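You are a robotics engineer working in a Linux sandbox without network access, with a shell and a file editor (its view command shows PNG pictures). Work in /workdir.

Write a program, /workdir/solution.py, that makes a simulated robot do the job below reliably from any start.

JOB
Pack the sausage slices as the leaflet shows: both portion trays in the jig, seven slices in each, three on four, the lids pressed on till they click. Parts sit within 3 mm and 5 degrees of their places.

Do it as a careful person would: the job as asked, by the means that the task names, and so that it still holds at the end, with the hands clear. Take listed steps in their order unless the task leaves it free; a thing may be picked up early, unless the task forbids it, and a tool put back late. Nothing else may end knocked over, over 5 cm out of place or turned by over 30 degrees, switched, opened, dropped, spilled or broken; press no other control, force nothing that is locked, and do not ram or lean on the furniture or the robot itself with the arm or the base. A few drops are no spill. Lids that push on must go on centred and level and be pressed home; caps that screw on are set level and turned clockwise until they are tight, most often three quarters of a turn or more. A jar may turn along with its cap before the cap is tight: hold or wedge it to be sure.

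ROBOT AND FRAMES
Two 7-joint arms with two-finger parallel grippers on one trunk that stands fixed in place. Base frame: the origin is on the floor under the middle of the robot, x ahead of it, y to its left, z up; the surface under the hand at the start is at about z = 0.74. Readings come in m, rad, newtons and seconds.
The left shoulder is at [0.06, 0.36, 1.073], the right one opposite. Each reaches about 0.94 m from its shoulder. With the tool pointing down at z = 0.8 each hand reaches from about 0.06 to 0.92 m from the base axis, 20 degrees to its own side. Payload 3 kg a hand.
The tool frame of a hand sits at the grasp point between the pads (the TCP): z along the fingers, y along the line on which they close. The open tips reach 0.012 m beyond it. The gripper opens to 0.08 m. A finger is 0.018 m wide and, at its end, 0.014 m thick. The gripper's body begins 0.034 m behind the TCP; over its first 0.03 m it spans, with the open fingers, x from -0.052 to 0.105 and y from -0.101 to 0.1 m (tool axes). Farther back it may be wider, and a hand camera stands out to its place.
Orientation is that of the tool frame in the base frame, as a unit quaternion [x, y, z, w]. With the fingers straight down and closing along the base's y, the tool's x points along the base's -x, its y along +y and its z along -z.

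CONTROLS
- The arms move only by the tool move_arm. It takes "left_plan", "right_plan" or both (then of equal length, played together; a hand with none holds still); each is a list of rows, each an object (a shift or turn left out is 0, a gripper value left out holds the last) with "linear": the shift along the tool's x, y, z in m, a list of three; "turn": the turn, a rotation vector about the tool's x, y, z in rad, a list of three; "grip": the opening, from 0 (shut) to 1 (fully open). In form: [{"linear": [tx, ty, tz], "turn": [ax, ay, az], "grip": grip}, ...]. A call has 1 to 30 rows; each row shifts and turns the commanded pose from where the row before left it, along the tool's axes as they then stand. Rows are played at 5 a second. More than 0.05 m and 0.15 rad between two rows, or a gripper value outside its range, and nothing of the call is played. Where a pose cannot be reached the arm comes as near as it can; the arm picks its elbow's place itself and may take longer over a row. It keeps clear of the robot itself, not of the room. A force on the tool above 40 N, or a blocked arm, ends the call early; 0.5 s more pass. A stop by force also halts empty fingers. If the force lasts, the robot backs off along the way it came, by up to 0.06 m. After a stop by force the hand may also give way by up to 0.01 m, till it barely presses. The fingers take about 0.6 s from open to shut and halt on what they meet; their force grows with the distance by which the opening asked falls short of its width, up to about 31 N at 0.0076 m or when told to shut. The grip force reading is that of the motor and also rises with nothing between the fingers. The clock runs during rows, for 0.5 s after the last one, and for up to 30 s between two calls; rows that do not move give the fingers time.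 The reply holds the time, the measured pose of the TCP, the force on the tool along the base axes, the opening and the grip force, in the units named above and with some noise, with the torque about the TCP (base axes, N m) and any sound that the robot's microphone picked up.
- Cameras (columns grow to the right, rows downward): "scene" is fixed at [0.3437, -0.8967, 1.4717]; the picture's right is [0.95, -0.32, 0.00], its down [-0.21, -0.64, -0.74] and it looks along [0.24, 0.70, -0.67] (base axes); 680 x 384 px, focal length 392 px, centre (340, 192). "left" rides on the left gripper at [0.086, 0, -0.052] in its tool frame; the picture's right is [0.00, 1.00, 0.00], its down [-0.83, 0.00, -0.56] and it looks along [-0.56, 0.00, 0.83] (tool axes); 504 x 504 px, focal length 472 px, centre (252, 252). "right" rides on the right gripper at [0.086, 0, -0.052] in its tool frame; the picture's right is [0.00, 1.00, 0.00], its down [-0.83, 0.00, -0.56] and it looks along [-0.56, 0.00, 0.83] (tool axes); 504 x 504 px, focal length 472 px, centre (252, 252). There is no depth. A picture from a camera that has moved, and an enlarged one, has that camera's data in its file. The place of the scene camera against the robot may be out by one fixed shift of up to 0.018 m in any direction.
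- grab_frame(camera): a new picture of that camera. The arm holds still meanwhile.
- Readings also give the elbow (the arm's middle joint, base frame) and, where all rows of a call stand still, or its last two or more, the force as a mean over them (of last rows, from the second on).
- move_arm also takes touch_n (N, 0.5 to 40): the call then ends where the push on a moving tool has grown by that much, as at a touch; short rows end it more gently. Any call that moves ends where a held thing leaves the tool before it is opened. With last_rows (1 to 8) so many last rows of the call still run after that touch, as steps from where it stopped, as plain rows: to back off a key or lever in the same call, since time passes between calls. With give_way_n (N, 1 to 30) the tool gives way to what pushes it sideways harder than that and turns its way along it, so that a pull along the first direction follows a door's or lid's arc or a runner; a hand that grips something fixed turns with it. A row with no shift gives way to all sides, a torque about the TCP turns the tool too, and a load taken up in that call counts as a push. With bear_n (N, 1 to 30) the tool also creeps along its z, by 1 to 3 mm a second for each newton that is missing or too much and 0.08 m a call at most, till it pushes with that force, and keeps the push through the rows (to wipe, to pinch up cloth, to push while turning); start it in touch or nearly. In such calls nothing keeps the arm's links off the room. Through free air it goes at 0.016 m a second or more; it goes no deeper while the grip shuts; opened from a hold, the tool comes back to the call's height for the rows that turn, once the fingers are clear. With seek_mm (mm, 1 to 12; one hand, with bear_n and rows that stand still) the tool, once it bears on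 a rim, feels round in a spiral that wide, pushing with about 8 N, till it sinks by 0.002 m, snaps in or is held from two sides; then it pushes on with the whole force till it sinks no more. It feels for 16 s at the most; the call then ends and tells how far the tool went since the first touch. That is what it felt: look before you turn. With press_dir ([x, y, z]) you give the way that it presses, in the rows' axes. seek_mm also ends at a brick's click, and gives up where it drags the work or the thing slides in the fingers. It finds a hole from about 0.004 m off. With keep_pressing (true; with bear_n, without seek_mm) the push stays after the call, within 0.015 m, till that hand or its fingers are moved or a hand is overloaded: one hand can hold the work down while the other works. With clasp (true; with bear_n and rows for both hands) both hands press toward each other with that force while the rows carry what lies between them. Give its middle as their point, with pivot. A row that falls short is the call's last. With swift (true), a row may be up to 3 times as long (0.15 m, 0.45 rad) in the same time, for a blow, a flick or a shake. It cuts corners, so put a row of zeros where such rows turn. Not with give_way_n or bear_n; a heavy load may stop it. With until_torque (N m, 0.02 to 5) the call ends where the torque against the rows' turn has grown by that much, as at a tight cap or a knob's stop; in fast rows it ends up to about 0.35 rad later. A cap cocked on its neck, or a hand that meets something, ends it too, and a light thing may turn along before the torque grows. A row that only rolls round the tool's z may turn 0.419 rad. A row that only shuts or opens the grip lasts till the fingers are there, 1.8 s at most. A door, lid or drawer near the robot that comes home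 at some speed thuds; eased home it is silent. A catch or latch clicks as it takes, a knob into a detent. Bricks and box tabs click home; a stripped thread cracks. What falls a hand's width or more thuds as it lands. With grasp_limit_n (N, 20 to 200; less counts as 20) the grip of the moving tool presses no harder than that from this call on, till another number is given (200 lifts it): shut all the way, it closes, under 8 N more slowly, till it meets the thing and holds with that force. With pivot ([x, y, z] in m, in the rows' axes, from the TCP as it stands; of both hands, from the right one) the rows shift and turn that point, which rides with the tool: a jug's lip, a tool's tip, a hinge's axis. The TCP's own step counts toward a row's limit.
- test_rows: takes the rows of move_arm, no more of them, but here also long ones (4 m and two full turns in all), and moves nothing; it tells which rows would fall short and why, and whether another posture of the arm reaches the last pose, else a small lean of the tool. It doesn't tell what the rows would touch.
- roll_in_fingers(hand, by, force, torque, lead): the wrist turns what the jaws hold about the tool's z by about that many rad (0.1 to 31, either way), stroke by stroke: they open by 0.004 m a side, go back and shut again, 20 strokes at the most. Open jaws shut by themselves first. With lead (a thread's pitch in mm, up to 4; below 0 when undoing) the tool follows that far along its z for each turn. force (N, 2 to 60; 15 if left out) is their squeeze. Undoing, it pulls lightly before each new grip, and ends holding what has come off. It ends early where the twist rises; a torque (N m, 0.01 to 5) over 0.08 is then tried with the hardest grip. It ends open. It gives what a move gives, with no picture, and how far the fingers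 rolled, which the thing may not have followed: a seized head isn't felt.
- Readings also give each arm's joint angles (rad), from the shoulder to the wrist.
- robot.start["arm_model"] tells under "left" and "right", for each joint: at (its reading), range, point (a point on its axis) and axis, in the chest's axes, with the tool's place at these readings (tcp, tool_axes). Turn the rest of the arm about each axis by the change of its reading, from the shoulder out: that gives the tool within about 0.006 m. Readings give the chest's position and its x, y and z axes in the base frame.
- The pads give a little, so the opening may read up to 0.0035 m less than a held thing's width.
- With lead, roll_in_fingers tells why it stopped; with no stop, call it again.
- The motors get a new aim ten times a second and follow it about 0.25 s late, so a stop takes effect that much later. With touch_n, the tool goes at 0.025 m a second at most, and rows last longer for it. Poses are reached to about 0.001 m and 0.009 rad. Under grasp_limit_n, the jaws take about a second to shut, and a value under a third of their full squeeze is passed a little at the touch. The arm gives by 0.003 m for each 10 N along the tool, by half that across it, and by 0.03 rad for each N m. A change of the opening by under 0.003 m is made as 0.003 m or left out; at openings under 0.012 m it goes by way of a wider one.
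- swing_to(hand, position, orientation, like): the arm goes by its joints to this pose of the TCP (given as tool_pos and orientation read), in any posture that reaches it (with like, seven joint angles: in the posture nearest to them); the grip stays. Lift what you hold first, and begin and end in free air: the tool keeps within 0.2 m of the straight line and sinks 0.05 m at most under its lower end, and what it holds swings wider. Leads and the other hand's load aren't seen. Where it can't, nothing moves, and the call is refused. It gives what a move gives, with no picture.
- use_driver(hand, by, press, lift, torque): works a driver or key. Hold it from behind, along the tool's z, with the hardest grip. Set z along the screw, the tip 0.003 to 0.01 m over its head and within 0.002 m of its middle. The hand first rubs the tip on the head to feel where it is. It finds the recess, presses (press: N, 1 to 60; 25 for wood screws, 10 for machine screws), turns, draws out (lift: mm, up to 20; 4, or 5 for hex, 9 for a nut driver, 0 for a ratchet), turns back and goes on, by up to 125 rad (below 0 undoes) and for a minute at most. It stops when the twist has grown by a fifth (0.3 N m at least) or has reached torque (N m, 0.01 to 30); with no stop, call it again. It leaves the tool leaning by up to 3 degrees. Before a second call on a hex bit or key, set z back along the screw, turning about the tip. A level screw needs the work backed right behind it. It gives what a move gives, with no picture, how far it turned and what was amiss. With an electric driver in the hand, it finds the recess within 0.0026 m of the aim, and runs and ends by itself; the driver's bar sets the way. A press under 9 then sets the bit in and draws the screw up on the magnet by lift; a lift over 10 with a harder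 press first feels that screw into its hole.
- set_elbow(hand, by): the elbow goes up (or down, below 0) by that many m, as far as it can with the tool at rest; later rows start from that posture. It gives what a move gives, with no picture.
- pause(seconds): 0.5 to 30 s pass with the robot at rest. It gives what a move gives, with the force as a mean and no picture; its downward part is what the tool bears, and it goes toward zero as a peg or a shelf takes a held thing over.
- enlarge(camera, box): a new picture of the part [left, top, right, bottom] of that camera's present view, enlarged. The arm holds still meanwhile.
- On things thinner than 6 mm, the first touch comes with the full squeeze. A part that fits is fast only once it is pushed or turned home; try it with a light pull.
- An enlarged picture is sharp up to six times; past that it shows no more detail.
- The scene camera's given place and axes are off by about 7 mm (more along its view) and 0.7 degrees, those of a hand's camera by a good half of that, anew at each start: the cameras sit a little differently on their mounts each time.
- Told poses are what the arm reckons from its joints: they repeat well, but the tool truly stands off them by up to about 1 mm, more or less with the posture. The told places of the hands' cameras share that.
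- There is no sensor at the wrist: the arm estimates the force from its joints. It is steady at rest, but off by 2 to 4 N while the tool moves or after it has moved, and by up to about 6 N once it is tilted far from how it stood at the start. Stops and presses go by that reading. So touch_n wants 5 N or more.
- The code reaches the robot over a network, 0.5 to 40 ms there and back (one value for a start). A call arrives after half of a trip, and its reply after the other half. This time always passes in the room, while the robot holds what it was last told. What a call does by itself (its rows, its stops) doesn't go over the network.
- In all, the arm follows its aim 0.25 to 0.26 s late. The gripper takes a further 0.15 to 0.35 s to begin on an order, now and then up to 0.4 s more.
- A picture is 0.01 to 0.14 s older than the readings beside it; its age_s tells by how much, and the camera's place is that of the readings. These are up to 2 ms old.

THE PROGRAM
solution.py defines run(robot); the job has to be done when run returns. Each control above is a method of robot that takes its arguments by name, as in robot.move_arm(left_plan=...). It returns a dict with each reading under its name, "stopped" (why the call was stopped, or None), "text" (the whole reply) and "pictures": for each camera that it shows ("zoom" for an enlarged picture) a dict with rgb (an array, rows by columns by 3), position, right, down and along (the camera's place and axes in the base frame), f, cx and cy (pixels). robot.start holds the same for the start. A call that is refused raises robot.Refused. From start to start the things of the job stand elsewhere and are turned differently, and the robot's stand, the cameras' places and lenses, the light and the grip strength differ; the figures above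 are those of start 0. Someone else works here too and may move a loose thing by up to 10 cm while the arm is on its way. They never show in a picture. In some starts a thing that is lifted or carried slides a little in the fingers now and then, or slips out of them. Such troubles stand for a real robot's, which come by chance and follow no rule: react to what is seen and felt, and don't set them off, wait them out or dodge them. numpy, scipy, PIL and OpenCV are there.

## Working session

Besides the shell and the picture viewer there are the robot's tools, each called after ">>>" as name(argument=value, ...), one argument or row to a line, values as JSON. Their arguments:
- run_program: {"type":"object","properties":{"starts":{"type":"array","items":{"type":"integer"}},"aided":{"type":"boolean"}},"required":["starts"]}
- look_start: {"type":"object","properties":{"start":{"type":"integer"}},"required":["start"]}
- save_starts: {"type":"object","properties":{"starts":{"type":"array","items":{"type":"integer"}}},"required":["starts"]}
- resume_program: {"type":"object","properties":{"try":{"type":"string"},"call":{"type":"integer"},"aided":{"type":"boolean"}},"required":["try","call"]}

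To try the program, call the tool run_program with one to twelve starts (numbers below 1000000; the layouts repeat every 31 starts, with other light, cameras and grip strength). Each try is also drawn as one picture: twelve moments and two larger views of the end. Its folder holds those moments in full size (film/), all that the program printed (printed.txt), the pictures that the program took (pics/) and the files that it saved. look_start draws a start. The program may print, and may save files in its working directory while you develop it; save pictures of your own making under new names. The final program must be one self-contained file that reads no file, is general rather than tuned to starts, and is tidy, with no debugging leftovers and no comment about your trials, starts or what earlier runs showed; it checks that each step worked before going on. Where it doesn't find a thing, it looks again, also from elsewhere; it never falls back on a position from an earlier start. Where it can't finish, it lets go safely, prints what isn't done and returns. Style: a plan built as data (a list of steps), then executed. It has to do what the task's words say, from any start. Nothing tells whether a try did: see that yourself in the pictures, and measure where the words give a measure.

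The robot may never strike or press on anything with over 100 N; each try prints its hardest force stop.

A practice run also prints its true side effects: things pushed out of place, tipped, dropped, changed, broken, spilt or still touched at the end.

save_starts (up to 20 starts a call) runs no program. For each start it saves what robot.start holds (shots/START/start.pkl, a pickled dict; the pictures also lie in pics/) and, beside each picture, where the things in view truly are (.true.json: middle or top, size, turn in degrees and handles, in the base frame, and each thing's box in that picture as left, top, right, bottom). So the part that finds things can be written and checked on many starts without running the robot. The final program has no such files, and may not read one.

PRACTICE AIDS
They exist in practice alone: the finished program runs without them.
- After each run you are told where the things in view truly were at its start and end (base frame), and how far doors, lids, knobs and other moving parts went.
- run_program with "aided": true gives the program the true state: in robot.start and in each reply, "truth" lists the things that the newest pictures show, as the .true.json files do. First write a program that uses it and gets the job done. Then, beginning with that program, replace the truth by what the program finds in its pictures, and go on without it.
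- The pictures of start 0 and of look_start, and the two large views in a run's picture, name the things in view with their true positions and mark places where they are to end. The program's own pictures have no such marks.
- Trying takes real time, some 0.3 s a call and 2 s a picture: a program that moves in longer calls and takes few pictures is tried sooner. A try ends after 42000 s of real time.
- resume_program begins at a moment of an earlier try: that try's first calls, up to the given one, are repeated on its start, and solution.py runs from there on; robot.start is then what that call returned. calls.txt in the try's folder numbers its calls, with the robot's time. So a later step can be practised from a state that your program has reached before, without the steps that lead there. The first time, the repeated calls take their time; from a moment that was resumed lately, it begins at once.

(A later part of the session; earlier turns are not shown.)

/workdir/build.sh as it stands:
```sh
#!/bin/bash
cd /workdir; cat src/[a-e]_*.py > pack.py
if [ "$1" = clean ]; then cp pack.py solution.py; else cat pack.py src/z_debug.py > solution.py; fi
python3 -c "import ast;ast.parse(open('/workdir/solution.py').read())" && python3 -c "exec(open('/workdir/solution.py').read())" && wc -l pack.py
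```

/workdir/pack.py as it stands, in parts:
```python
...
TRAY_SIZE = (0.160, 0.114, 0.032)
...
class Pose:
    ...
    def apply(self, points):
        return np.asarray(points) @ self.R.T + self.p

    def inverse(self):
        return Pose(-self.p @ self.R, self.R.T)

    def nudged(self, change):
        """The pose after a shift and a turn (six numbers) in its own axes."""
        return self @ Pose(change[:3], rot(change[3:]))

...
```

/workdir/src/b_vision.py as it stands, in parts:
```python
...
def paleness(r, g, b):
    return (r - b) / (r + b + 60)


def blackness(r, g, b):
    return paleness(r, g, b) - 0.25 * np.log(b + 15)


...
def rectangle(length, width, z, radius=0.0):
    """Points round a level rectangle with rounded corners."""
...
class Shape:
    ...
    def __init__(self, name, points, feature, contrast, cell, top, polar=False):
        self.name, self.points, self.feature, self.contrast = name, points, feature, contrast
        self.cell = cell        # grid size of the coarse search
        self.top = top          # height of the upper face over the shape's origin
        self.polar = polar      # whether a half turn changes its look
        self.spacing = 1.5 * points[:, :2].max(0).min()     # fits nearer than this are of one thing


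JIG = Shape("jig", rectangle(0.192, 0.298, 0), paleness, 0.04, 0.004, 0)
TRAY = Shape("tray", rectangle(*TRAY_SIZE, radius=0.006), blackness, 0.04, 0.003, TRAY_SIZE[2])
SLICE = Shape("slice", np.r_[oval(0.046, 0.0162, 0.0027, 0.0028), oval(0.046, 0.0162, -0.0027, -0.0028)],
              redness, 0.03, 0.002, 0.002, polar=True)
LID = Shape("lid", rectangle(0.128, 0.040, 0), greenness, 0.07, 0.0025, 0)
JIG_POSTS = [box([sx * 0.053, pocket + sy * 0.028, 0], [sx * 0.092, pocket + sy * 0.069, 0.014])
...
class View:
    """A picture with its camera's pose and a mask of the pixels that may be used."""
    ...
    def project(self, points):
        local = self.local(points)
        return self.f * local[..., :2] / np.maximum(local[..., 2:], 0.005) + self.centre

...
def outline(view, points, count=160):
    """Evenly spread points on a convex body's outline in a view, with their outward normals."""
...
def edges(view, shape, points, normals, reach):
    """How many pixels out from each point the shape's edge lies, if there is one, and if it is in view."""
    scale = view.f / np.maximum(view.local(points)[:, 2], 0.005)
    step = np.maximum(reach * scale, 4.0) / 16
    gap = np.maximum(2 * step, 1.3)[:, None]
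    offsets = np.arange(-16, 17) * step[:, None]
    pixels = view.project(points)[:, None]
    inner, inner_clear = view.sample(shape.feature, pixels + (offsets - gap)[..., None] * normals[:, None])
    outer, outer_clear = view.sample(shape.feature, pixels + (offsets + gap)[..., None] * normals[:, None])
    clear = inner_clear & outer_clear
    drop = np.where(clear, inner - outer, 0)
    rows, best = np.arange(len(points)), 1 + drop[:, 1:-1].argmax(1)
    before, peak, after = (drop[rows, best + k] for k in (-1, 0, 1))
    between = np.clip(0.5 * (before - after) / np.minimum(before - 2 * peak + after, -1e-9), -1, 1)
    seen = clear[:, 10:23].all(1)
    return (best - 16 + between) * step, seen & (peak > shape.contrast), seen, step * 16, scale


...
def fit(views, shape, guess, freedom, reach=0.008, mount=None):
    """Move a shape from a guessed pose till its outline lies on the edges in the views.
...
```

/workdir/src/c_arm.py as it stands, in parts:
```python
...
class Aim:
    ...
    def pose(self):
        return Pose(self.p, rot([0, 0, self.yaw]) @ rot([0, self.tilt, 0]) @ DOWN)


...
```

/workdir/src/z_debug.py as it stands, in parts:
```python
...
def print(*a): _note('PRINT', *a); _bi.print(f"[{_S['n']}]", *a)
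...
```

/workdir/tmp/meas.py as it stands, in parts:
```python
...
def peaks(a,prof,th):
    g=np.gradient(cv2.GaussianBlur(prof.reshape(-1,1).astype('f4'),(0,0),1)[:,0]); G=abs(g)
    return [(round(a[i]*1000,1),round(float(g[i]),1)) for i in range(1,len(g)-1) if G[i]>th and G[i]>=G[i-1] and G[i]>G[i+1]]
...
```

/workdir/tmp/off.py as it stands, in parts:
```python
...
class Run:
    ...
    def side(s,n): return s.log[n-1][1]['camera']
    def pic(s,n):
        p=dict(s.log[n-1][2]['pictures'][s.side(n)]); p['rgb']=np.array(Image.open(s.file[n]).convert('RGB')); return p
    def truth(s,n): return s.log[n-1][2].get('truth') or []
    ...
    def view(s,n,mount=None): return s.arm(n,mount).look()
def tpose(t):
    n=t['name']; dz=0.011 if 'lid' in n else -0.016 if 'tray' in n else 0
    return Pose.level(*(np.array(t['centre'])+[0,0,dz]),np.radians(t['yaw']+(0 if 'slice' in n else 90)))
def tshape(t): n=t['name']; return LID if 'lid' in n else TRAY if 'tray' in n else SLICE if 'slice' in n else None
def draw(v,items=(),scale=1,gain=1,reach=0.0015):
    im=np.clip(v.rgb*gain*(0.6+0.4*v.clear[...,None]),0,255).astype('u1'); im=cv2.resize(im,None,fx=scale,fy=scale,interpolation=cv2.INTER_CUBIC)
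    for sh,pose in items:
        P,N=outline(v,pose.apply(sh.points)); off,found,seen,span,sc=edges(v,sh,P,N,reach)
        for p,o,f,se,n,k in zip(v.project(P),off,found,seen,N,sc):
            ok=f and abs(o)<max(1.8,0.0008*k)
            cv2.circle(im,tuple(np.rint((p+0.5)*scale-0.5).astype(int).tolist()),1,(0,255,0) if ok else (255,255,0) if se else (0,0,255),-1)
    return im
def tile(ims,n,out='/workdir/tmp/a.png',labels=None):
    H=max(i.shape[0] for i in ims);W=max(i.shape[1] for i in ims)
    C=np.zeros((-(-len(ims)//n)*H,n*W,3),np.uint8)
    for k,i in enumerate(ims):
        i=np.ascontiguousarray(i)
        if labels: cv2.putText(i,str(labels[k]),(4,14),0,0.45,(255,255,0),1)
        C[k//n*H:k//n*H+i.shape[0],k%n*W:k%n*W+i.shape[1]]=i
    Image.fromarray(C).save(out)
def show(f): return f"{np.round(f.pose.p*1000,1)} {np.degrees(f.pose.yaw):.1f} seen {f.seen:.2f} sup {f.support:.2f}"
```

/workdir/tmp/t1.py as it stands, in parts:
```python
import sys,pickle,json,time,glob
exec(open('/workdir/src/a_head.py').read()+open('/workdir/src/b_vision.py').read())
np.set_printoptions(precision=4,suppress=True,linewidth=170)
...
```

```bash
cd /workdir; cat > tmp/notes.py <<'E'
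import sys,glob,re
d=glob.glob(f'/workdir/runs/{int(sys.argv[1]):03d}_*')[0]
lo,hi=(int(sys.argv[2]),int(sys.argv[3])) if len(sys.argv)>2 else (0,9999)
L=[l for l in open(d+'/notes.txt').read().split('\n') if l.startswith('[') and lo<=int(l[1:5])<=hi]
for i,l in enumerate(L):
    if 'fit slice' in l and i+1<len(L) and 'fit slice' in L[i+1] and L[i+1][:6]==l[:6] and len(sys.argv)<5: continue
    l=re.sub(r'stopped in row \d+ \(\w+ hand\): ','',l); l=re.sub(r'the force on the tool changed by as much as was asked[^\[]*','touch ',l); l=re.sub(r'; the commanded pose[^\[]*',' ',l)
    l=re.sub(r' +',' ',l).replace(', ',',').replace('-0.0','0').replace('.0,',',').replace('.0]',']')
    print(l[:170])
E
python3 tmp/notes.py 9 | grep -v take_slice
```

```text
[ 0] calibrate right
[ 6] right STOP touch [632.3,-206.4,756.7] [1.3,0.2,2.8] 0.0143
[ 26] fit jig pic 26 moved [-1.6,1.9,0] [0,0,0.4] seen 0.44 sup 0.98 
[ 26] mount [0.7,0.8,3.6,5.4,2,-6.9] jig [630.4,-128.3,744.7] 0.0061
[ 26] calibrate left
[ 30] left STOP touch [630.6,-52.1,756] [-0.2,-0.4,1.8] 0.014
[ 46] fit jig pic 46 moved [-0.8,-0.7,0] [0,0,-0.5] seen 0.40 sup 1.00 
[ 46] mount [1.9,3.2,-2.9,-2.2,-6.4,6.5] jig [629.7,-129,744] 0031
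[ 46] survey
[ 75] found {'tray': 2,'slice': 14,'lid': 2}
[ 75] load_tray right
[ 77] spot tray right pic 77 at [601,-440,741] yaw -2 tilt 0.50 moved [1.3,0,1.1] ERR [1,0.5,0.8] 0.8 tilt 0
[ 80] fit tray pic 80 moved [-0.5,0.6,0] [0,0,0.1] seen 0.31 sup 0.94 ERR [0.6,1.1,0.8] 0.9 tilt 0
[ 86] fit tray pic 86 moved [1,0,0] [0,0,0.3] seen 0.10 sup 0.94 ERR [2.1,0.4,0.8] 0.1 tilt 0
[ 90] fit tray pic 90 moved [1.1,-0.4,0] [0,0,0.3] seen 0.10 sup 0.88 ERR [2,0.2,1] 0.4 tilt 0
[ 94] right STOP touch [616.1,-260,770.4] [1.3,1.1,1.8] 0.0031
[ 98] fit tray pic 98 moved [-0.1,-0.6,-0.7] [0,0,0] seen 1.00 sup 0.86 ERR [0.8,0.1,0] 0.4 tilt 0
[ 98] load_tray left
[ 101] spot tray left pic 101 at [648,110,740] yaw 5 tilt 0.50 moved [1.1,0.7,0.5] ERR [0.1,-0.3,0.1] 0.1 tilt 0
[ 104] fit tray pic 104 moved [-0.6,0.7,0] [0,0,-0.4] seen 0.35 sup 0.96 ERR [-0.6,0.3,0.1] -0.3 tilt 0
[ 108] fit tray pic 108 moved [1.3,0,0] [0,0,-0.1] seen 0.11 sup 0.88 ERR [1.4,-0.1,0.1] 0.0 tilt 0
[ 114] fit tray pic 114 moved [0.8,-0.1,0] [0,0,-0.1] seen 0.11 sup 0.83 ERR [1.5,-0.4,-0.2] -0.1 tilt 0
[ 116] left STOP touch [614.8,2.4,770.1] [1.2,-0.8,0.9] 0.0031
[ 120] fit tray pic 120 moved [0.1,0.6,-0.3] [0,0,-0.1] seen 1.00 sup 0.69 ERR [0,0.6,-0.3] -0.3 tilt 0
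[ 120] lay_slice right ('lower',-1.5)
[ 123] spot slice right pic 123 at [827,-411,750] yaw -5 tilt 0.00 moved [-0.9,-2.1,1.2] ERR [0.6,0.5,1.1] -0.1 tilt 0
[ 128] pinch 0.0316 5.6
[ 131] fit slice pic 131 moved [-1.2,0.3,-1.1] [0.2,-1,-0.8] seen 0.36 sup 0.97 ERR [0.2,1.6,-0.4] -0.6 tilt 1
[ 136] push_to_end right right -1.5
[ 144] fit tray pic 144 moved [-0.1,-0.2,-0.9] [0,0,0.1] seen 1.00 sup 0.91 ERR [0.8,0.5,-0.2] 0.4 tilt 0
[ 144] fit slice pic 144 moved [2.3,-1.7,0] [0,0,1.4] seen 1.00 sup 0.72 ERR [-1.6,-0.2,-0.2] -0.1 tilt 0
[ 144] lay_slice right ('lower',1.5)
[ 146] spot slice right pic 146 at [826,-289,750] yaw -2 tilt 0.00 moved [-1.1,-1.2,1.2] ERR [-0.2,0.5,1.2] -0.2 tilt 0
[ 153] pinch 0.0319 4.1
[ 156] fit slice pic 156 moved [-0.1,0.3,-0.5] [0.1,-0.4,-0.8] seen 0.37 sup 0.95 ERR [0.3,0.8,0.6] -1.1 tilt 0
[ 165] push_to_end right right 1.5
[ 173] fit tray pic 173 moved [1.6,-0.1,-0.8] [0,0,0.1] seen 1.00 sup 0.88 ERR [0.5,0.6,-0.1] 0.4 tilt 0
[ 173] fit slice pic 173 moved [-0.1,-0.9,0] [0,0,-2.2] seen 1.00 sup 0.68 ERR [0.4,0.2,-0.1] 0.3 tilt 0
[ 173] lay_slice right ('lower',-0.5)
[ 175] spot slice right pic 175 at [831,-350,750] yaw 178 tilt 0.00 moved [-1.2,-0.8,1.1] ERR [-0.9,0.3,1.1] -0.3 tilt 0
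[ 181] pinch 0.0319 4.8
[ 184] fit slice pic 184 moved [-1.8,0.3,-0.6] [0.2,-0.3,-1.1] seen 0.36 sup 0.95 ERR [0.5,0.8,0.7] -1.9 tilt 1
[ 193] fit tray pic 193 moved [1.9,-0.2,-0.8] [0,0,0.1] seen 1.00 sup 0.91 ERR [0.8,0.5,-0.1] 0.4 tilt 0
[ 193] fit slice pic 193 moved [1.3,-1.1,0] [0,0,1.1] seen 1.00 sup 0.72 ERR [-0.5,0,-0.1] -0.5 tilt 0
[ 193] lay_slice right ('lower',0.5)
[ 195] spot slice right pic 195 at [828,-471,750] yaw 179 tilt 0.00 moved [-0.5,-1.3,1.3] ERR [-0.9,0.5,1.2] -0.1 tilt 0
[ 200] pinch 0.0316 5.3
[ 203] fit slice pic 203 moved [-1.7,0.4,-0.8] [0.1,0.4,-0.9] seen 0.38 sup 0.97 ERR [0.1,0.9,0.4] -1.5 tilt 0
[ 213] fit tray pic 213 moved [1.5,-0.3,-0.8] [0,0,0.1] seen 1.00 sup 0.90 ERR [0.4,0.4,-0.1] 0.4 tilt 0
[ 213] fit slice pic 213 moved [0.4,-0.3,0] [0,0,0.1] seen 1.00 sup 0.69 ERR [-0.7,1.1,-0.1] -1.5 tilt 0
[ 213] lay_slice left ('lower',-1.5)
[ 215] spot slice right pic 215 at [825,-227,750] yaw -178 tilt 0.00 moved [-0.2,-1.8,1.3] ERR [-0.7,0.6,1.2] -1.1 tilt 0
[ 222] pinch 0.0319 4.2
[ 225] fit slice pic 225 moved [-1.4,-0.2,-0.7] [0.1,-0.3,-1.3] seen 0.38 sup 0.92 ERR [0.4,0.9,0.3] -1.7 tilt 0
[ 230] push_to_end right left -1.5
[ 238] fit tray pic 238 moved [0.6,0.8,-0.5] [0,0,0.2] seen 1.00 sup 0.85 ERR [0.5,0.5,0.2] 0.6 tilt 0
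[ 238] fit slice pic 238 moved [1,-1.8,0] [0,0,0.7] seen 1.00 sup 0.73 ERR [-1,-0.1,0.2] 0.3 tilt 0
[ 238] lay_slice left ('lower',1.5)
[ 240] spot slice right pic 240 at [822,-532,750] yaw 1 tilt 0.00 moved [-1.6,-0.7,1.1] ERR [0.6,0.6,1.1] -0.1 tilt 0
[ 245] pinch 0.0316 5.3
[ 248] fit slice pic 248 moved [-0.8,0.1,-0.7] [0.1,0,-1.1] seen 0.36 sup 0.98 ERR [-0.1,0.7,0.7] -1.3 tilt 0
[ 253] push_to_end right left 1.5
[ 261] fit tray pic 261 moved [2.7,0.9,-0.5] [0,0,0.1] seen 1.00 sup 0.74 ERR [0.6,0.7,0.2] 0.4 tilt 0
[ 261] fit slice pic 261 moved [-0.1,-0.9,0] [0,0,-2.6] seen 1.00 sup 0.81 ERR [0.5,0.2,0.2] -1.1 tilt 0
[ 261] lay_slice left ('lower',-0.5)
[ 264] spot slice left pic 264 at [818,255,750] yaw 175 tilt 0.00 moved [-1.3,0.2,0.8] ERR [-2.8,0,0.8] -0.4 tilt 0
[ 269] pinch 0.0319 4.5
[ 272] fit slice pic 272 moved [-1.9,-0.6,0.4] [-0.1,-0.5,-0.7] seen 0.46 sup 0.88 ERR [-1,-0.2,0.8] -0.7 tilt 0
[ 283] fit tray pic 283 moved [0.7,0.9,-0.5] [0,0,0.9] seen 1.00 sup 0.50 ERR [-1.4,-0.1,-0.5] 0.8 tilt 0
[ 283] fit slice pic 283 moved [-0.2,1.4,0] [0,0,0.2] seen 1.00 sup 0.79 ERR [-1.3,-1.2,-0.5] -1.1 tilt 0
[ 283] lay_slice left ('lower',0.5)
[ 285] spot slice left pic 285 at [827,317,750] yaw -3 tilt 0.00 moved [-1.2,2.8,0.9] ERR [-0.8,0.7,0.9] -0.4 tilt 0
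[ 290] pinch 0.0316 5.2
[ 292] left STOP the held thing left the tool [666.4,-19.8,800.4] [0.7,-0.7,-0.5] 0.03
[ 292] PRINT lay_slice ['left',('lower',0.5)]: the left arm was stopped: the held thing left the tool 
[ 292] let_go right
[ 293] let_go left
[ 295] lay_slice left ('lower',0.5)
[ 297] spot slice left pic 297 at [828,194,750] yaw 2 tilt 0.00 moved [-0.7,1.4,0.8] ERR [-0.3,0.4,0.8] -0.4 tilt 0
[ 304] pinch 0.0316 5.4
[ 307] fit slice pic 307 moved [1,-0.6,-1] [-0.1,-1.2,-0.8] seen 0.46 sup 0.86 ERR [-0.7,-0.8,-0.7] -1.6 tilt 1
[ 318] fit tray pic 318 moved [1.6,-0.3,-0.4] [0,0,-0.1] seen 1.00 sup 0.72 ERR [-0.5,-1.2,-0.4] -0.3 tilt 0
[ 318] fit slice pic 318 moved [-1.6,0.1,0] [0,0,1.3] seen 1.00 sup 0.81 ERR [-0.2,-1.8,-0.4] -1.0 tilt 0
[ 318] lay_slice right ('upper',-1)
[ 321] spot slice right pic 321 at [830,-167,750] yaw 2 tilt 0.05 moved [-1.4,-0.4,1.2] ERR [0.4,0.3,1.1] -0.9 tilt 0
[ 328] pinch 0.0316 5.7
[ 329] restage right
[ 336] spot slice right pic 336 at [828,-410,750] yaw -6 tilt 0.00 moved [1.4,0.9,0] ERR [0.2,0.6,1.1] -0.6 tilt 0
[ 341] pinch 0.0316 5.5
[ 344] fit slice pic 344 moved [-1.8,0.5,-1.2] [0.2,0.3,-1.3] seen 0.38 sup 0.97 ERR [0.5,2.2,0.2] -1.7 tilt 0
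[ 353] fit tray pic 353 moved [1.7,-0.1,-0.5] [0,0,0.3] seen 1.00 sup 0.85 ERR [0.6,0.6,0.2] 0.7 tilt 0
[ 353] fit slice pic 353 moved [1.2,-1.5,0] [0,0,2.4] seen 1.00 sup 0.70 ERR [-1.4,1,-0.8] 1.1 tilt 0
[ 353] lay_slice right ('upper',1)
[ 355] spot slice right pic 355 at [826,-50,749] yaw 176 tilt 0.25 moved [1.6,2.2,0.3] ERR [1.3,0.5,0.3] -179.4 tilt 0
[ 362] pinch 0.0316 6.2
[ 363] restage right
[ 370] spot slice right pic 370 at [826,-288,750] yaw -2 tilt 0.00 moved [-0.4,0.2,-0.3] ERR [0.9,0.6,0.9] -0.5 tilt 0
[ 376] pinch 0.0316 5.9
[ 379] fit slice pic 379 moved [-2.2,0.3,-1.1] [0.2,0,-1.3] seen 0.36 sup 0.98 ERR [0.7,1.7,-0.7] -1.5 tilt 0
[ 389] fit tray pic 389 moved [1.6,-0.1,-0.4] [0,0,0.1] seen 1.00 sup 0.78 ERR [0.4,0.7,0.3] 0.5 tilt 0
[ 389] fit slice pic 389 moved [0.1,0.4,0] [0,0,1.3] seen 1.00 sup 0.66 ERR [0.3,1.9,-0.7] -0.2 tilt 0
[ 389] lay_slice right ('upper',0)
[ 391] spot slice right pic 391 at [823,11,749] yaw 175 tilt 0.50 moved [-2,1.3,0.3] ERR [-3,0.3,0.3] -0.2 tilt 0
[ 397] pinch 0.0316 5.7
[ 398] restage right
[ 405] spot slice right pic 405 at [828,-289,750] yaw 177 tilt 0.00 moved [2.3,-0.8,0.2] ERR [-0.7,0.1,1] 0 tilt 0
[ 410] pinch 0.0319 4.1
[ 413] fit slice pic 413 moved [-1.7,-0.1,-0.4] [0.1,0,-1.2] seen 0.36 sup 0.96 ERR [0.6,0.7,0.1] -1.7 tilt 0
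[ 423] fit tray pic 423 moved [1.4,-0.1,-0.5] [0,0,0.2] seen 1.00 sup 0.83 ERR [0.3,0.6,0.2] 0.6 tilt 0
[ 423] fit slice pic 423 moved [1.1,-1.2,0] [0,0,0.5] seen 1.00 sup 0.71 ERR [-0.9,-0.5,-0.8] -0.9 tilt 0
[ 423] lay_slice left ('upper',-1)
[ 426] spot slice left pic 426 at [823,133,750] yaw -180 tilt 0.10 moved [-1.3,1.7,0.7] ERR [-2.8,0.2,0.7] -0.7 tilt 0
[ 431] pinch 0.0316 5.3
[ 432] restage left
[ 439] spot slice left pic 439 at [819,254,750] yaw 175 tilt 0.00 moved [0.3,-0.3,0] ERR [-2.5,-0.5,0.8] -0.4 tilt 0
[ 446] pinch 0.0319 4.0
[ 449] fit slice pic 449 moved [-0.4,-0.8,-0.3] [-0.1,-0.3,-0.3] seen 0.46 sup 0.72 ERR [-0.9,-0.8,0.8] -1.1 tilt 0
[ 457] fit tray pic 457 moved [1,0.5,-0.8] [0,0,0.8] seen 1.00 sup 0.56 ERR [-1.1,-0.5,-0.8] 0.7 tilt 0
[ 457] fit slice pic 457 moved [0.6,0.1,0] [0,0,-0.3] seen 1.00 sup 0.57 ERR [-1.5,-1.5,-1.8] -0.6 tilt 0
[ 457] lay_slice left ('upper',1)
[ 459] spot slice left pic 459 at [825,72,749] yaw -178 tilt 0.20 moved [1.7,0.7,0.3] ERR [1.6,0.3,0.3] 179.3 tilt 0
[ 466] pinch 0.0316 4.7
[ 467] restage left
[ 474] spot slice left pic 474 at [817,254,750] yaw -6 tilt 0.00 moved [-1.8,-0.2,0.3] ERR [-0.6,0.1,1.1] -1.2 tilt 0
[ 482] pinch 0.0319 4.8
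[ 485] fit slice pic 485 moved [1.2,-1.1,0.3] [-0.2,0.1,0.3] seen 0.44 sup 0.58 ERR [-1.1,-0.8,1.1] -0.2 tilt 0
[ 495] fit tray pic 495 moved [1.8,1.3,-0.5] [0,0,-0.3] seen 1.00 sup 0.66 ERR [-0.3,0.3,-0.5] -0.5 tilt 0
[ 495] fit slice pic 495 moved [0.2,-0.5,0] [0,0,0.1] seen 1.00 sup 0.70 ERR [-0.3,-1.2,-1.5] -1.5 tilt 0
[ 495] lay_slice left ('upper',0)
[ 495] survey
[ 524] found {'tray': 0,'slice': 1,'lid': 2}
[ 526] spot slice right pic 526 at [676,47,749] yaw -120 tilt 0.00 moved [-0.2,2.1,0.2] ERR [-0.6,-0.6,1.2] -1.0 tilt 3
[ 531] pinch 0.0316 5.6
[ 534] fit slice pic 534 moved [-2.5,0,-0.6] [0.1,-1.7,-1] seen 0.35 sup 0.93 ERR [-0.2,1,0.9] -1.5 tilt 4
[ 543] fit tray pic 543 moved [1.4,0.9,0.8] [0,0,-0.2] seen 1.00 sup 0.75 ERR [-0.7,0.6,1.5] 0.2 tilt 0
[ 543] fit slice pic 543 moved [2.1,-0.3,0] [0,0,0.2] seen 1.00 sup 0.81 ERR [0,-0.5,0.5] -0.6 tilt 0
[ 543] close_lid right
[ 545] fit tray pic 545 moved [1.2,0.3,0.6] [0,0,0.1] seen 1.00 sup 0.72 ERR [0.1,1,1.3] 0.4 tilt 0
[ 545] fit slice pic 545 moved [1.3,-0.7,0] [0,0,0.9] seen 1.00 sup 0.74 ERR [-0.6,-0.3,0.3] -0.7 tilt 0
[ 547] spot lid right pic 547 at [570,-613,762] yaw -28 tilt 0.50 moved [-0.6,0,0.4] ERR [0.6,0.6,0.1] 0.4 tilt 0
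[ 550] fit lid pic 550 moved [-0.3,0.7,0] [0,0,-0.1] seen 0.84 sup 0.57 ERR [0.6,1.4,0.1] 0.3 tilt 0
[ 550] PRINT close_lid ['right']: the lid has moved
[ 550] let_go right
[ 552] let_go left
[ 553] close_lid right
[ 555] fit tray pic 555 moved [0.9,0.3,0.8] [0,0,0] seen 1.00 sup 0.80 ERR [-0.2,1,1.5] 0.3 tilt 0
[ 555] fit slice pic 555 moved [1,-0.5,0] [0,0,1.1] seen 1.00 sup 0.81 ERR [-0.8,0.1,0.5] -0.5 tilt 0
[ 557] spot lid right pic 557 at [571,-614,762] yaw -28 tilt 0.50 moved [1,-0.3,0.3] ERR [1.6,0.2,0.3] 0.4 tilt 0
[ 560] fit lid pic 560 moved [-1.3,0.2,0] [0,0,0] seen 0.86 sup 0.57 ERR [0.6,1,0.3] 0.4 tilt 0
[ 560] PRINT close_lid ['right']: the lid has moved
[ 560] let_go right
[ 562] let_go left
[ 563] close_lid right
[ 565] fit tray pic 565 moved [0.8,0.5,0.9] [0,0,0] seen 1.00 sup 0.81 ERR [-0.3,1.2,1.6] 0.3 tilt 0
[ 565] fit slice pic 565 moved [1.4,-0.2,0] [0,0,0.9] seen 1.00 sup 0.75 ERR [-0.5,-0.2,0.6] -0.8 tilt 0
[ 567] spot lid right pic 567 at [570,-613,762] yaw -28 tilt 0.50 moved [-0.5,0.4,0] ERR [1,0.6,0.3] 0.3 tilt 0
[ 570] fit lid pic 570 moved [-0.7,0.5,0] [0,0,0.1] seen 0.84 sup 0.57 ERR [0.6,1.3,0.3] 0.4 tilt 0
[ 570] PRINT close_lid ['right']: the lid has moved
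[ 570] let_go right
[ 572] let_go left
[ 573] close_lid right
[ 575] fit tray pic 575 moved [0.9,0.4,0.5] [0,0,0] seen 1.00 sup 0.78 ERR [-0.2,1.1,1.2] 0.4 tilt 0
[ 575] fit slice pic 575 moved [1.1,-0.6,0] [0,0,0.9] seen 1.00 sup 0.75 ERR [-0.8,0.1,0.2] -0.7 tilt 0
[ 577] spot lid right pic 577 at [571,-614,762] yaw -28 tilt 0.50 moved [0.6,-0.4,-0.2] ERR [1.7,0.2,0.2] 0.4 tilt 0
[ 580] fit lid pic 580 moved [-1.7,0.4,0] [0,0,0] seen 0.84 sup 0.57 ERR [0.4,1.3,0.2] 0.4 tilt 0
[ 580] PRINT close_lid ['right']: the lid has moved
[ 580] let_go right
[ 582] let_go left
[ 583] PRINT Not done: [('close_lid','right'),('close_lid','left'),('stand_clear',)]
[ 583] real 471 s
```

```bash
cd /workdir/tmp; cat > t5.py <<'E'
from off import *
r=Run(9)
def T(n,sh,near): return min((tpose(t) for t in r.truth(n) if tshape(t) is sh),key=lambda p:np.linalg.norm(p.p[:2]-near))
for n in range(290,297):
    nm,k,rep=r.log[n-1]; print(n,rep.get('left_tool_pos'),rep.get('left_gripper_width'),[(t['centre'],t['yaw'],t['tilt']) for t in rep['truth'] if 'slice' in t['name'] and 0.6<t['centre'][0]<0.8 and t['centre'][1]>-0.04])
ims=[]
v=r.view(550); ims.append(draw(v,[(LID,fit([v],LID,T(550,LID,[.57,-.6]),[.003,.003,0.002,0,0,.02],.005).pose)]))
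for n in (318,457,543,423):
    v=r.view(n); c=[.63,-.05 if n!=423 else -.2]; it=[(TRAY,fit([v],TRAY,T(n,TRAY,c),[.003,.003,0.0005,0,0,.02],.005).pose)]
    ims.append(draw(v,it,gain=1.3))
ims.append(draw(r.view(485)))
tile(ims,3)
E
python3 t5.py
```

```text
290 [0.827, 0.3171, 0.7585] 0.0316 []
291 [0.8274, 0.3168, 0.8055] 0.0316 []
292 [0.6664, -0.0198, 0.8004] 0.03 [([0.687, 0.017, 0.78], -93.0, 4)]
293 [0.6665, -0.0197, 0.8004] 0.03 [([0.687, 0.017, 0.78], -92.0, 4)]
294 [0.6664, -0.0197, 0.8004] 0.0398 [([0.686, 0.018, 0.78], -88.0, 4)]
295 [0.6665, -0.0197, 0.8301] 0.0398 [([0.687, 0.034, 0.767], -87.0, 28)]
296 [0.8279, 0.193, 0.8238] 0.0459 [([0.687, 0.034, 0.767], -87.0, 28)]
```

View /workdir/tmp/a.png

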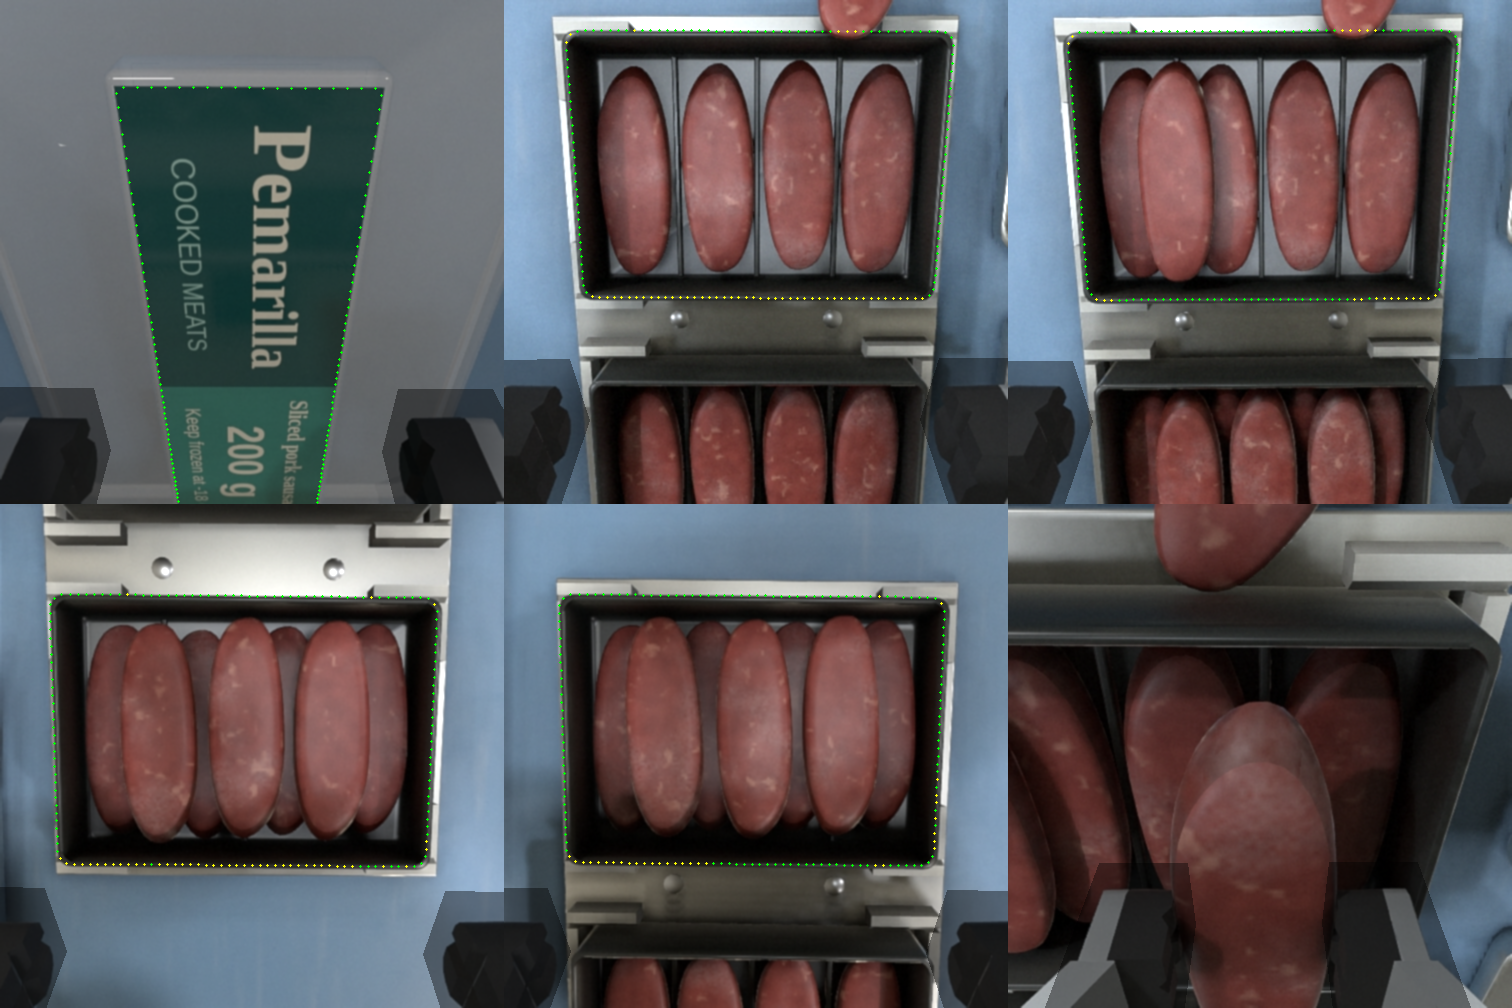

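```bash
cd /workdir/tmp; cat > t6.py <<'E'
from off import *
r=Run(9)
# tray size: median outward offset per side, in mm, overhead views
for n in (77,98,101,120,144,173,193,238,261,318,353,423,457,543):
    v=r.view(n); c=v.camera.p
    t=min((tpose(t) for t in r.truth(n) if tshape(t) is TRAY),key=lambda p:np.linalg.norm(p.p[:2]-c[:2]))
    f=fit([v],TRAY,t,[.003,.003,0,0,0,.02],.005)
    P,N=outline(v,f.pose.apply(TRAY.points)); off,found,seen,span,sc=edges(v,TRAY,P,N,0.003); Q=f.pose.inverse().apply(P); o=[]
    for ax,sg,h in ((0,1,.08),(0,-1,.08),(1,1,.057),(1,-1,.057)):
        m=found&(abs(Q[:,ax]*sg-h)<1e-5); o.append(np.median(off[m]/sc[m])*1000)
    print(n,r.side(n),np.round([o[0]+o[1],o[2]+o[3]],2),round(c[2]-t.p[2]-0.032,3))
for n in (547,550,557,560):
    v=r.view(n); c=v.camera.p
    t=min((tpose(t) for t in r.truth(n) if tshape(t) is LID),key=lambda p:np.linalg.norm(p.p[:2]-c[:2]))
    f=fit([v],LID,t,[.003,.003,0,0,0,.02],.005)
    P,N=outline(v,f.pose.apply(LID.points)); off,found,seen,span,sc=edges(v,LID,P,N,0.003); Q=f.pose.inverse().apply(P); o=[]
    for ax,sg,h in ((0,1,.064),(0,-1,.064),(1,1,.02),(1,-1,.02)):
        m=found&(abs(Q[:,ax]*sg-h)<1e-5); o.append(np.median(off[m]/sc[m])*1000 if m.any() else np.nan)
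    print(n,np.round(o,2),show(fit([v],LID,t,[.003,.003,0.003,0,0,.02],.005)))
E
python3 t6.py
```

```text
77 right [-0.29  0.68] 0.232
98 right [-2.38 -0.71] 0.199
101 left [-2.82  0.51] 0.24
120 left [-1.52 -1.11] 0.207
144 right [-2.4  -0.82] 0.2
173 right [-2.38 -0.78] 0.2
193 right [-2.4  -0.75] 0.2
238 right [-0.24  0.78] 0.199
261 right [-0.14 -0.78] 0.199
318 left [-2.91 -1.25] 0.207
353 right [-1.43 -0.81] 0.2
423 right [-2.22 -0.6 ] 0.2
457 left [-2.17 -0.81] 0.207
543 right [-2.54  0.88] 0.2
547 [ 1.54  0.01 -0.01 -0.  ] [ 570.1 -613.7  764.1] -27.7 seen 1.00 sup 0.89
550 [ nan 0.02 1.54 0.02] [ 568.6 -612.9  764.8] -27.6 seen 0.82 sup 1.00
557 [ 1.36  0.02 -0.03 -0.04] [ 570.3 -613.6  763.8] -27.7 seen 1.00 sup 0.86
560 [ nan 0.02 1.6  0.01] [ 568.7 -613.2  764.9] -27.6 seen 0.83 sup 1.00
```

```bash
cd /workdir/tmp; cat > t6.py <<'E'
from off import *
r=Run(9)
V={n:r.view(n) for n in (77,101,98,120,144,173,193,238,261,318,353,423,457,543,545)}
for nm,ft in dict(a=lambda r,g,b:paleness(r,g,b)-0.5*np.log(b+60),b=lambda r,g,b:0.5*paleness(r,g,b)-0.5*np.log(b+60),c=lambda r,g,b:-0.5*np.log(b+60),d=lambda r,g,b:-np.log(b+150),e=lambda r,g,b:(0.5*r-b)/150).items():
  TRAY.feature=ft; O=[]
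  for n,v in V.items():
    c=v.camera.p
    t=min((tpose(t) for t in r.truth(n) if tshape(t) is TRAY),key=lambda p:np.linalg.norm(p.p[:2]-c[:2]))
    f=fit([v],TRAY,t,[.003,.003,0,0,0,.02],.005)
    P,N=outline(v,f.pose.apply(TRAY.points)); off,found,seen,span,sc=edges(v,TRAY,P,N,0.003); Q=f.pose.inverse().apply(P); o=[]
    for ax,sg,h in ((0,1,.08),(0,-1,.08),(1,1,.057),(1,-1,.057)):
        m=found&(abs(Q[:,ax]*sg-h)<1e-5); o.append(np.median(off[m]/sc[m])*1000)
    O.append([o[0]+o[1],o[2]+o[3],f.support])
  print(nm);print(np.round(O,1).T)
E
python3 t6.py
```

```text
a
[[ 0.9 -2.7  0.9  1.6  1.6  1.8  1.7  0.1  0.9 -0.4  1.4  1.8  0.3  0.7  1.7]
 [ 0.9  0.9 -0.6 -1.1 -0.7 -0.7 -0.7  0.9  0.9 -1.2 -0.4  1.  -0.7  1.   0.9]
 [ 0.8  0.7  0.8  0.6  0.8  0.8  0.8  0.7  0.8  0.6  0.8  0.7  0.9  0.7  0.7]]
b
[[-1.8 -2.7  1.7  1.6  1.7  1.6  1.7  1.5  1.6  1.4 -0.5  1.8  2.1  1.5  1.6]
 [ 0.8  0.8 -0.6 -1.  -0.7 -0.7 -0.7  1.   1.   0.7  0.8  1.  -0.7  1.1  0.9]
 [ 0.6  0.7  0.8  0.6  0.7  0.9  0.9  0.7  0.7  0.6  0.8  0.7  0.8  0.6  0.7]]
c
[[-2.6 -2.8  1.6  1.6  1.7  0.7  1.7  1.5 -0.6  1.4 -0.6  1.6  2.2  1.5  1.5]
 [ 0.8  0.7 -0.6  0.8 -0.7 -0.7 -0.7  1.1  1.1  0.8  0.8  1.1 -0.6  1.1  1. ]
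 [ 0.6  0.7  0.7  0.6  0.7  0.8  0.8  0.6  0.6  0.6  0.8  0.8  0.8  0.6  0.7]]
d
[[-2.5 -2.6  1.8  1.6  1.7  1.8  1.8  1.6  1.7  1.5 -0.5  1.9  2.2  1.7  1.7]
 [ 1.   0.9  1.1  1.  -0.7 -0.7 -0.6  1.1  1.2  0.8  0.9  1.   0.4  1.1  1. ]
 [ 0.6  0.6  0.7  0.5  0.6  0.8  0.8  0.6  0.7  0.5  0.8  0.6  0.7  0.5  0.7]]
e
[[ 1.  -0.9  1.9  1.7  1.8  2.   2.   1.8  2.   1.6  1.9  2.   2.3  1.8  1.9]
 [ 1.1  1.2  1.2 -0.9 -0.7 -0.7 -0.6  1.2  1.2  0.8  0.9  1.1 -0.6  1.2  0.8]
 [ 0.8  0.7  0.8  0.5  0.7  0.7  0.7  0.5  0.6  0.5  0.8  0.6  0.8  0.5  0.6]]
```

```bash
cd /workdir/tmp; cat > t7.py <<'E'
from off import *
r=Run(9); ims=[]
for n in (101,144,193,318):
    v=View(r.pic(n),r.mount[r.side(n)]); v.rgb=r.pic(n)['rgb'].astype('f4'); c=v.camera.p
    t=min((tpose(t) for t in r.truth(n) if tshape(t) is TRAY),key=lambda p:np.linalg.norm(p.p[:2]-c[:2]))
    a=np.arange(-0.09,0.09,0.00025); b=np.arange(-0.066,0.066,0.00025); B,A=np.meshgrid(b,a,indexing='ij')
    uv=v.project(t.apply(np.stack([A,B,0*A+0.032],-1))).astype('f4')
    ims.append((np.clip(cv2.remap(v.rgb,uv,None,cv2.INTER_CUBIC)/255,0,1)**0.6*255).astype('u1'))
tile(ims,2)
E
python3 t7.py
```

```text
(no output)
```

View /workdir/tmp/a.png

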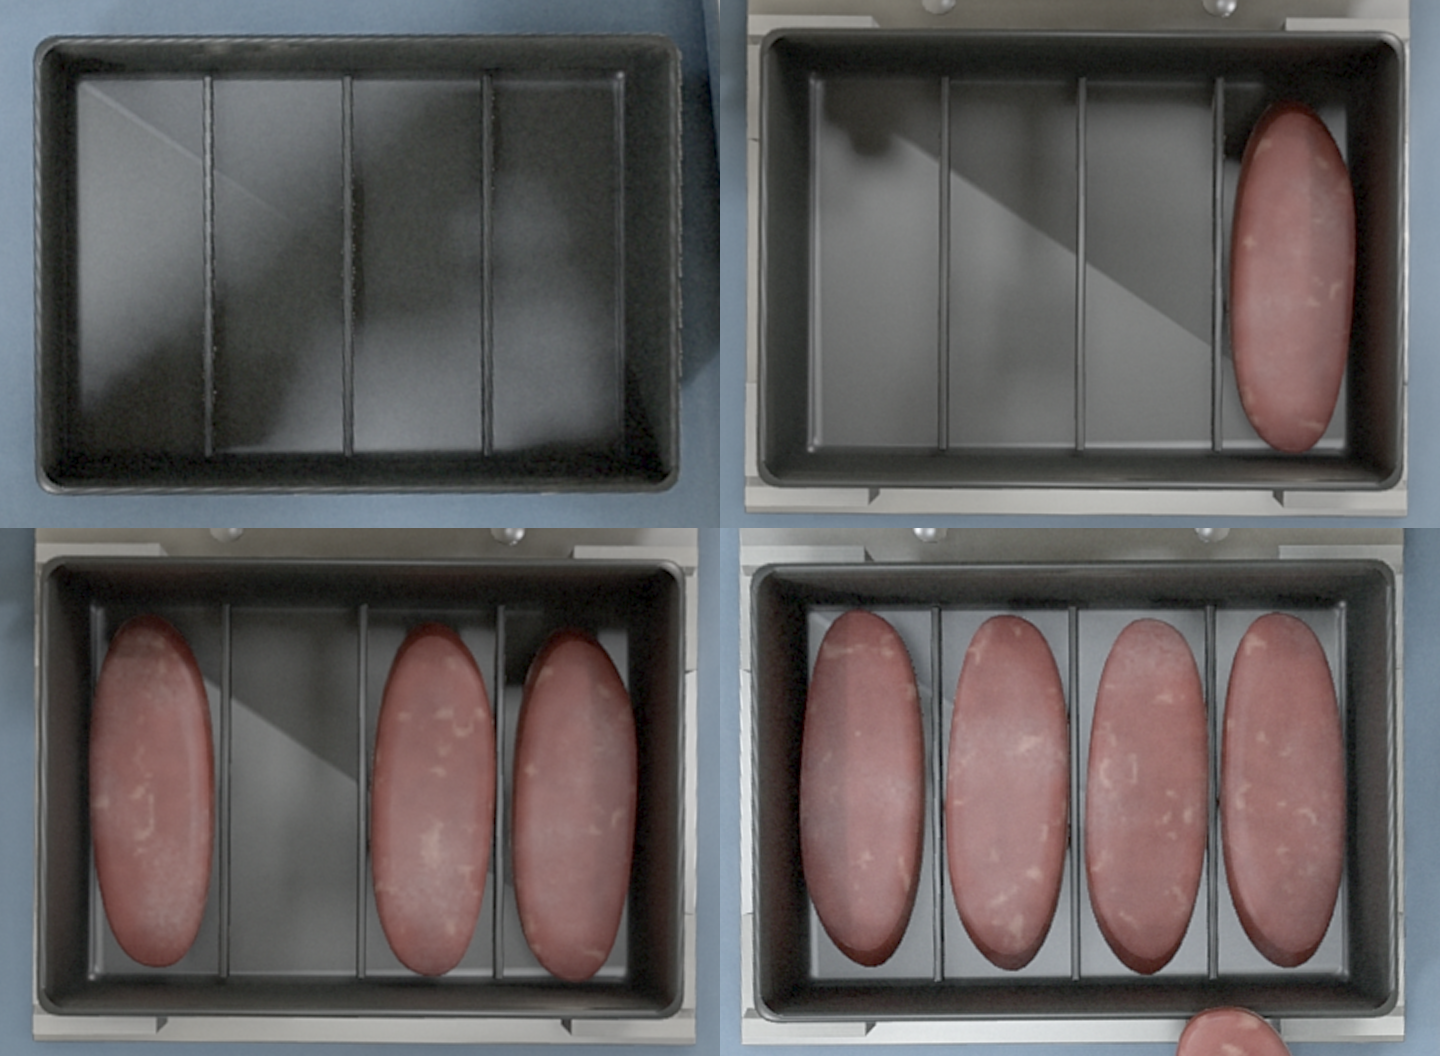

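```bash
cd /workdir; cat > tmp/ed.py <<'E'
def sub(f,a,b):
    f='/workdir/src/'+f; s=open(f).read(); assert s.count(a)==1,(f,s.count(a),a); open(f,'w').write(s.replace(a,b))
E
cd tmp; python3 - <<'E'
from ed import sub
sub('b_vision.py',"return paleness(r, g, b) - 0.25 * np.log(b + 15)","return 0.5 * paleness(r, g, b) - 0.5 * np.log(b + 60)")
sub('b_vision.py',"rectangle(*TRAY_SIZE, radius=0.006)","rectangle(0.1615, 0.115, TRAY_SIZE[2], 0.007)")
sub('b_vision.py',"rectangle(0.128, 0.040, 0)","rectangle(0.1295, 0.0415, 0)")
sub('b_vision.py','''    rows, best = np.arange(len(points)), 1 + drop[:, 1:-1].argmax(1)
''','''    peaks = drop[:, 1:-1] * ((drop[:, 1:-1] >= drop[:, :-2]) & (drop[:, 1:-1] >= drop[:, 2:]))
    outward = np.exp(shape.outward * np.clip(offsets[:, 1:-1] / scale[:, None] / 0.001, -2, 0.5))
    rows, best = np.arange(len(points)), 1 + (peaks * outward).argmax(1)
''')
sub('b_vision.py',"    return (best - 16 + between) * step, seen & (peak > shape.contrast)","    return (best - 16 + between) * step, seen & (peaks[rows, best - 1] > shape.contrast)")
sub('b_vision.py',"        self.cell = cell ","        self.outward = 0.0\n        self.cell = cell ")
E
../build.sh; cat > t6.py <<'E'
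from off import *
r=Run(9)
V={n:r.view(n) for n in (77,101,98,120,144,173,193,238,261,318,353,423,457,543,545)}
rng=np.random.default_rng(0)
for ow in (0,0.4,0.8,1.2):
  TRAY.outward=ow; O=[]
  for n,v in V.items():
    c=v.camera.p
    t=min((tpose(t) for t in r.truth(n) if tshape(t) is TRAY),key=lambda p:np.linalg.norm(p.p[:2]-c[:2]))
    fs=[fit([v],TRAY,t.nudged(np.r_[rng.normal(0,.0015,2),0,0,0,0]),[.003,.003,0,0,0,.02],.005) for k in range(4)]; f=fs[0]
    O.append([*(f.pose.p-t.p)[:2]*1000,np.std([f.pose.p for f in fs],0).max()*1000,f.support])
  print(ow);print(np.round(O,1).T)
E
python3 t6.py
```

```text
870 pack.py
0
[[ 0.8 -1.  -0.1 -1.  -0.1 -0.5 -0.3 -0.4 -0.4 -1.5 -0.4 -0.7 -0.7 -0.9 -0.3]
 [ 0.6 -0.1  0.7 -0.1 -0.6 -0.5 -0.6  1.   1.2 -0.6  1.1  1.1 -0.3  0.7  1.1]
 [ 1.1  1.1  0.7  0.   0.8  0.8  0.9  0.   0.   1.   0.   0.   0.   0.   0. ]
 [ 0.9  0.9  0.9  1.   0.7  0.7  0.7  0.9  0.9  0.9  0.9  0.9  0.7  1.   1. ]]
0.4
[[ 0.8 -1.  -0.1 -1.  -0.1 -0.5 -0.3 -0.4 -0.4 -1.5 -0.4 -0.7 -0.9 -0.9 -0.3]
 [ 0.6 -0.1  0.7 -0.1  1.2  1.2 -0.6  1.   1.2 -0.6  1.1  1.1 -0.6  0.7  1.1]
 [ 0.   0.   0.   0.   0.   0.   0.8  0.   0.   0.   0.   0.8  1.9  0.   0. ]
 [ 1.   0.9  1.   1.   0.9  0.8  0.7  1.   1.   0.9  0.9  0.9  0.9  1.   1. ]]
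0.8
[[ 0.8 -1.  -0.1 -1.  -0.1 -0.5 -0.3 -0.4 -0.4  0.6 -0.4 -0.7 -0.8 -0.9 -0.3]
 [ 0.6 -0.1  0.7 -0.1  1.2  1.2 -0.6  1.   1.2 -0.6  1.1  1.2 -0.7  0.7  1.1]
 [ 0.   0.   0.8  1.8  0.8  0.7  0.8  2.4  0.   1.   0.   0.   0.7  0.9  0. ]
 [ 1.   0.9  1.   1.   0.9  0.8  0.7  1.   1.   0.9  0.9  0.9  0.9  1.   1. ]]
1.2
[[ 0.8 -1.  -0.1 -1.  -0.1 -0.5 -0.2 -0.4 -0.4  0.6 -0.4 -0.7 -1.   0.8 -0.3]
 [ 0.6 -0.1  0.7 -0.1  1.2 -0.5  1.2  1.   1.2 -0.6 -0.7  1.2 -0.4  0.7  1.1]
 [ 0.   0.   0.   0.8  0.   2.2  0.8  0.8  0.   1.   0.8  0.   0.1  0.8  0.7]
 [ 1.   0.9  1.   1.   0.9  0.7  0.8  1.   1.   0.9  0.7  0.9  1.   0.9  1. ]]
```

```bash
cd /workdir/tmp; cat > t6.py <<'E'
from off import *
r=Run(9)
V={n:r.view(n) for n in (77,101,98,120,144,173,193,238,261,318,353,423,457,543,545)}
rng=np.random.default_rng(0)
for k,ow in ((5,0),(7,0),(9,0),(7,0.4)):
  TRAY.outward=ow; O=[]
  TRAY.feature=lambda r,g,b,k=k: cv2.morphologyEx(blackness(r,g,b),cv2.MORPH_CLOSE,cv2.getStructuringElement(cv2.MORPH_ELLIPSE,(k,k)))
  for n,v in V.items():
    c=v.camera.p
    t=min((tpose(t) for t in r.truth(n) if tshape(t) is TRAY),key=lambda p:np.linalg.norm(p.p[:2]-c[:2]))
    fs=[fit([v],TRAY,t.nudged(np.r_[rng.normal(0,.0015,2),0,0,0,0]),[.003,.003,0,0,0,.02],.005) for k in range(6)]; f=fs[0]
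    O.append([*(f.pose.p-t.p)[:2]*1000,np.std([f.pose.p for f in fs],0).max()*1000,f.support])
  print(k,ow);print(np.round(O,1).T)
E
python3 t6.py
```

```text
5 0
[[ 0.7 -3.6 -0.1 -1.  -0.1 -0.5 -0.3 -0.4 -0.4 -1.5 -0.4 -0.7 -0.9 -0.9 -0.3]
 [ 0.6 -0.3  0.7 -0.  -0.8  1.2  1.2  1.   1.2 -0.5  1.1  1.1 -0.4  0.7  1.1]
 [ 0.   1.3  0.   0.8  0.9  0.9  0.9  0.   0.   0.   0.   0.   0.   0.   0. ]
 [ 0.9  0.8  0.9  0.9  0.6  0.8  0.8  1.   0.9  0.9  0.9  0.9  0.9  1.   0.9]]
7 0
[[ 0.7  1.  -0.1 -1.  -0.1 -0.5 -0.2 -0.4 -0.3 -1.5 -0.3 -0.7 -0.8 -0.9 -0.3]
 [ 0.6  0.   0.7 -0.   1.2  1.2  1.1  0.9  1.2 -0.5  1.1  1.1 -0.4  0.7  1.1]
 [ 0.   0.7  0.9  2.6  1.4  2.6  0.9  0.6  0.   0.8  0.   0.   0.   0.8  0.8]
 [ 0.9  0.7  0.9  1.   0.8  0.8  0.8  1.   0.9  0.9  0.8  0.8  0.8  1.   0.9]]
9 0
[[ 0.7  1.  -0.1  0.8 -0.1 -0.4 -0.2  1.3 -0.3 -1.5 -0.2 -0.6  0.4  0.8 -0.1]
 [ 0.6  0.1  0.7 -0.  -0.8 -0.8 -0.8  1.   1.2 -0.5  0.4  1.1 -0.4  0.7  0.5]
 [ 0.   1.   0.   0.7  0.9  0.7  0.7  0.6  0.6  0.8  0.3  0.   0.6  0.9  0.8]
 [ 0.9  0.7  0.9  0.7  0.6  0.6  0.6  0.8  0.9  0.9  0.7  0.8  0.7  0.8  0.6]]
7 0.4
[[ 0.7 -1.  -0.1 -1.  -0.1 -0.5 -0.2 -0.4 -0.4 -1.5 -0.3 -0.7 -1.  -0.9 -0.3]
 [ 0.6 -0.1  0.7 -0.  -0.8  1.2  1.1  0.9  1.2 -0.5  1.1  1.1 -0.4  0.7  1.1]
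 [ 0.   0.   0.   0.   0.7  1.   0.9  0.   0.   0.   0.7  0.   0.   0.   0. ]
 [ 1.   0.9  1.   1.   0.7  0.8  0.8  1.   1.   0.9  0.9  0.9  1.   1.   1. ]]
```

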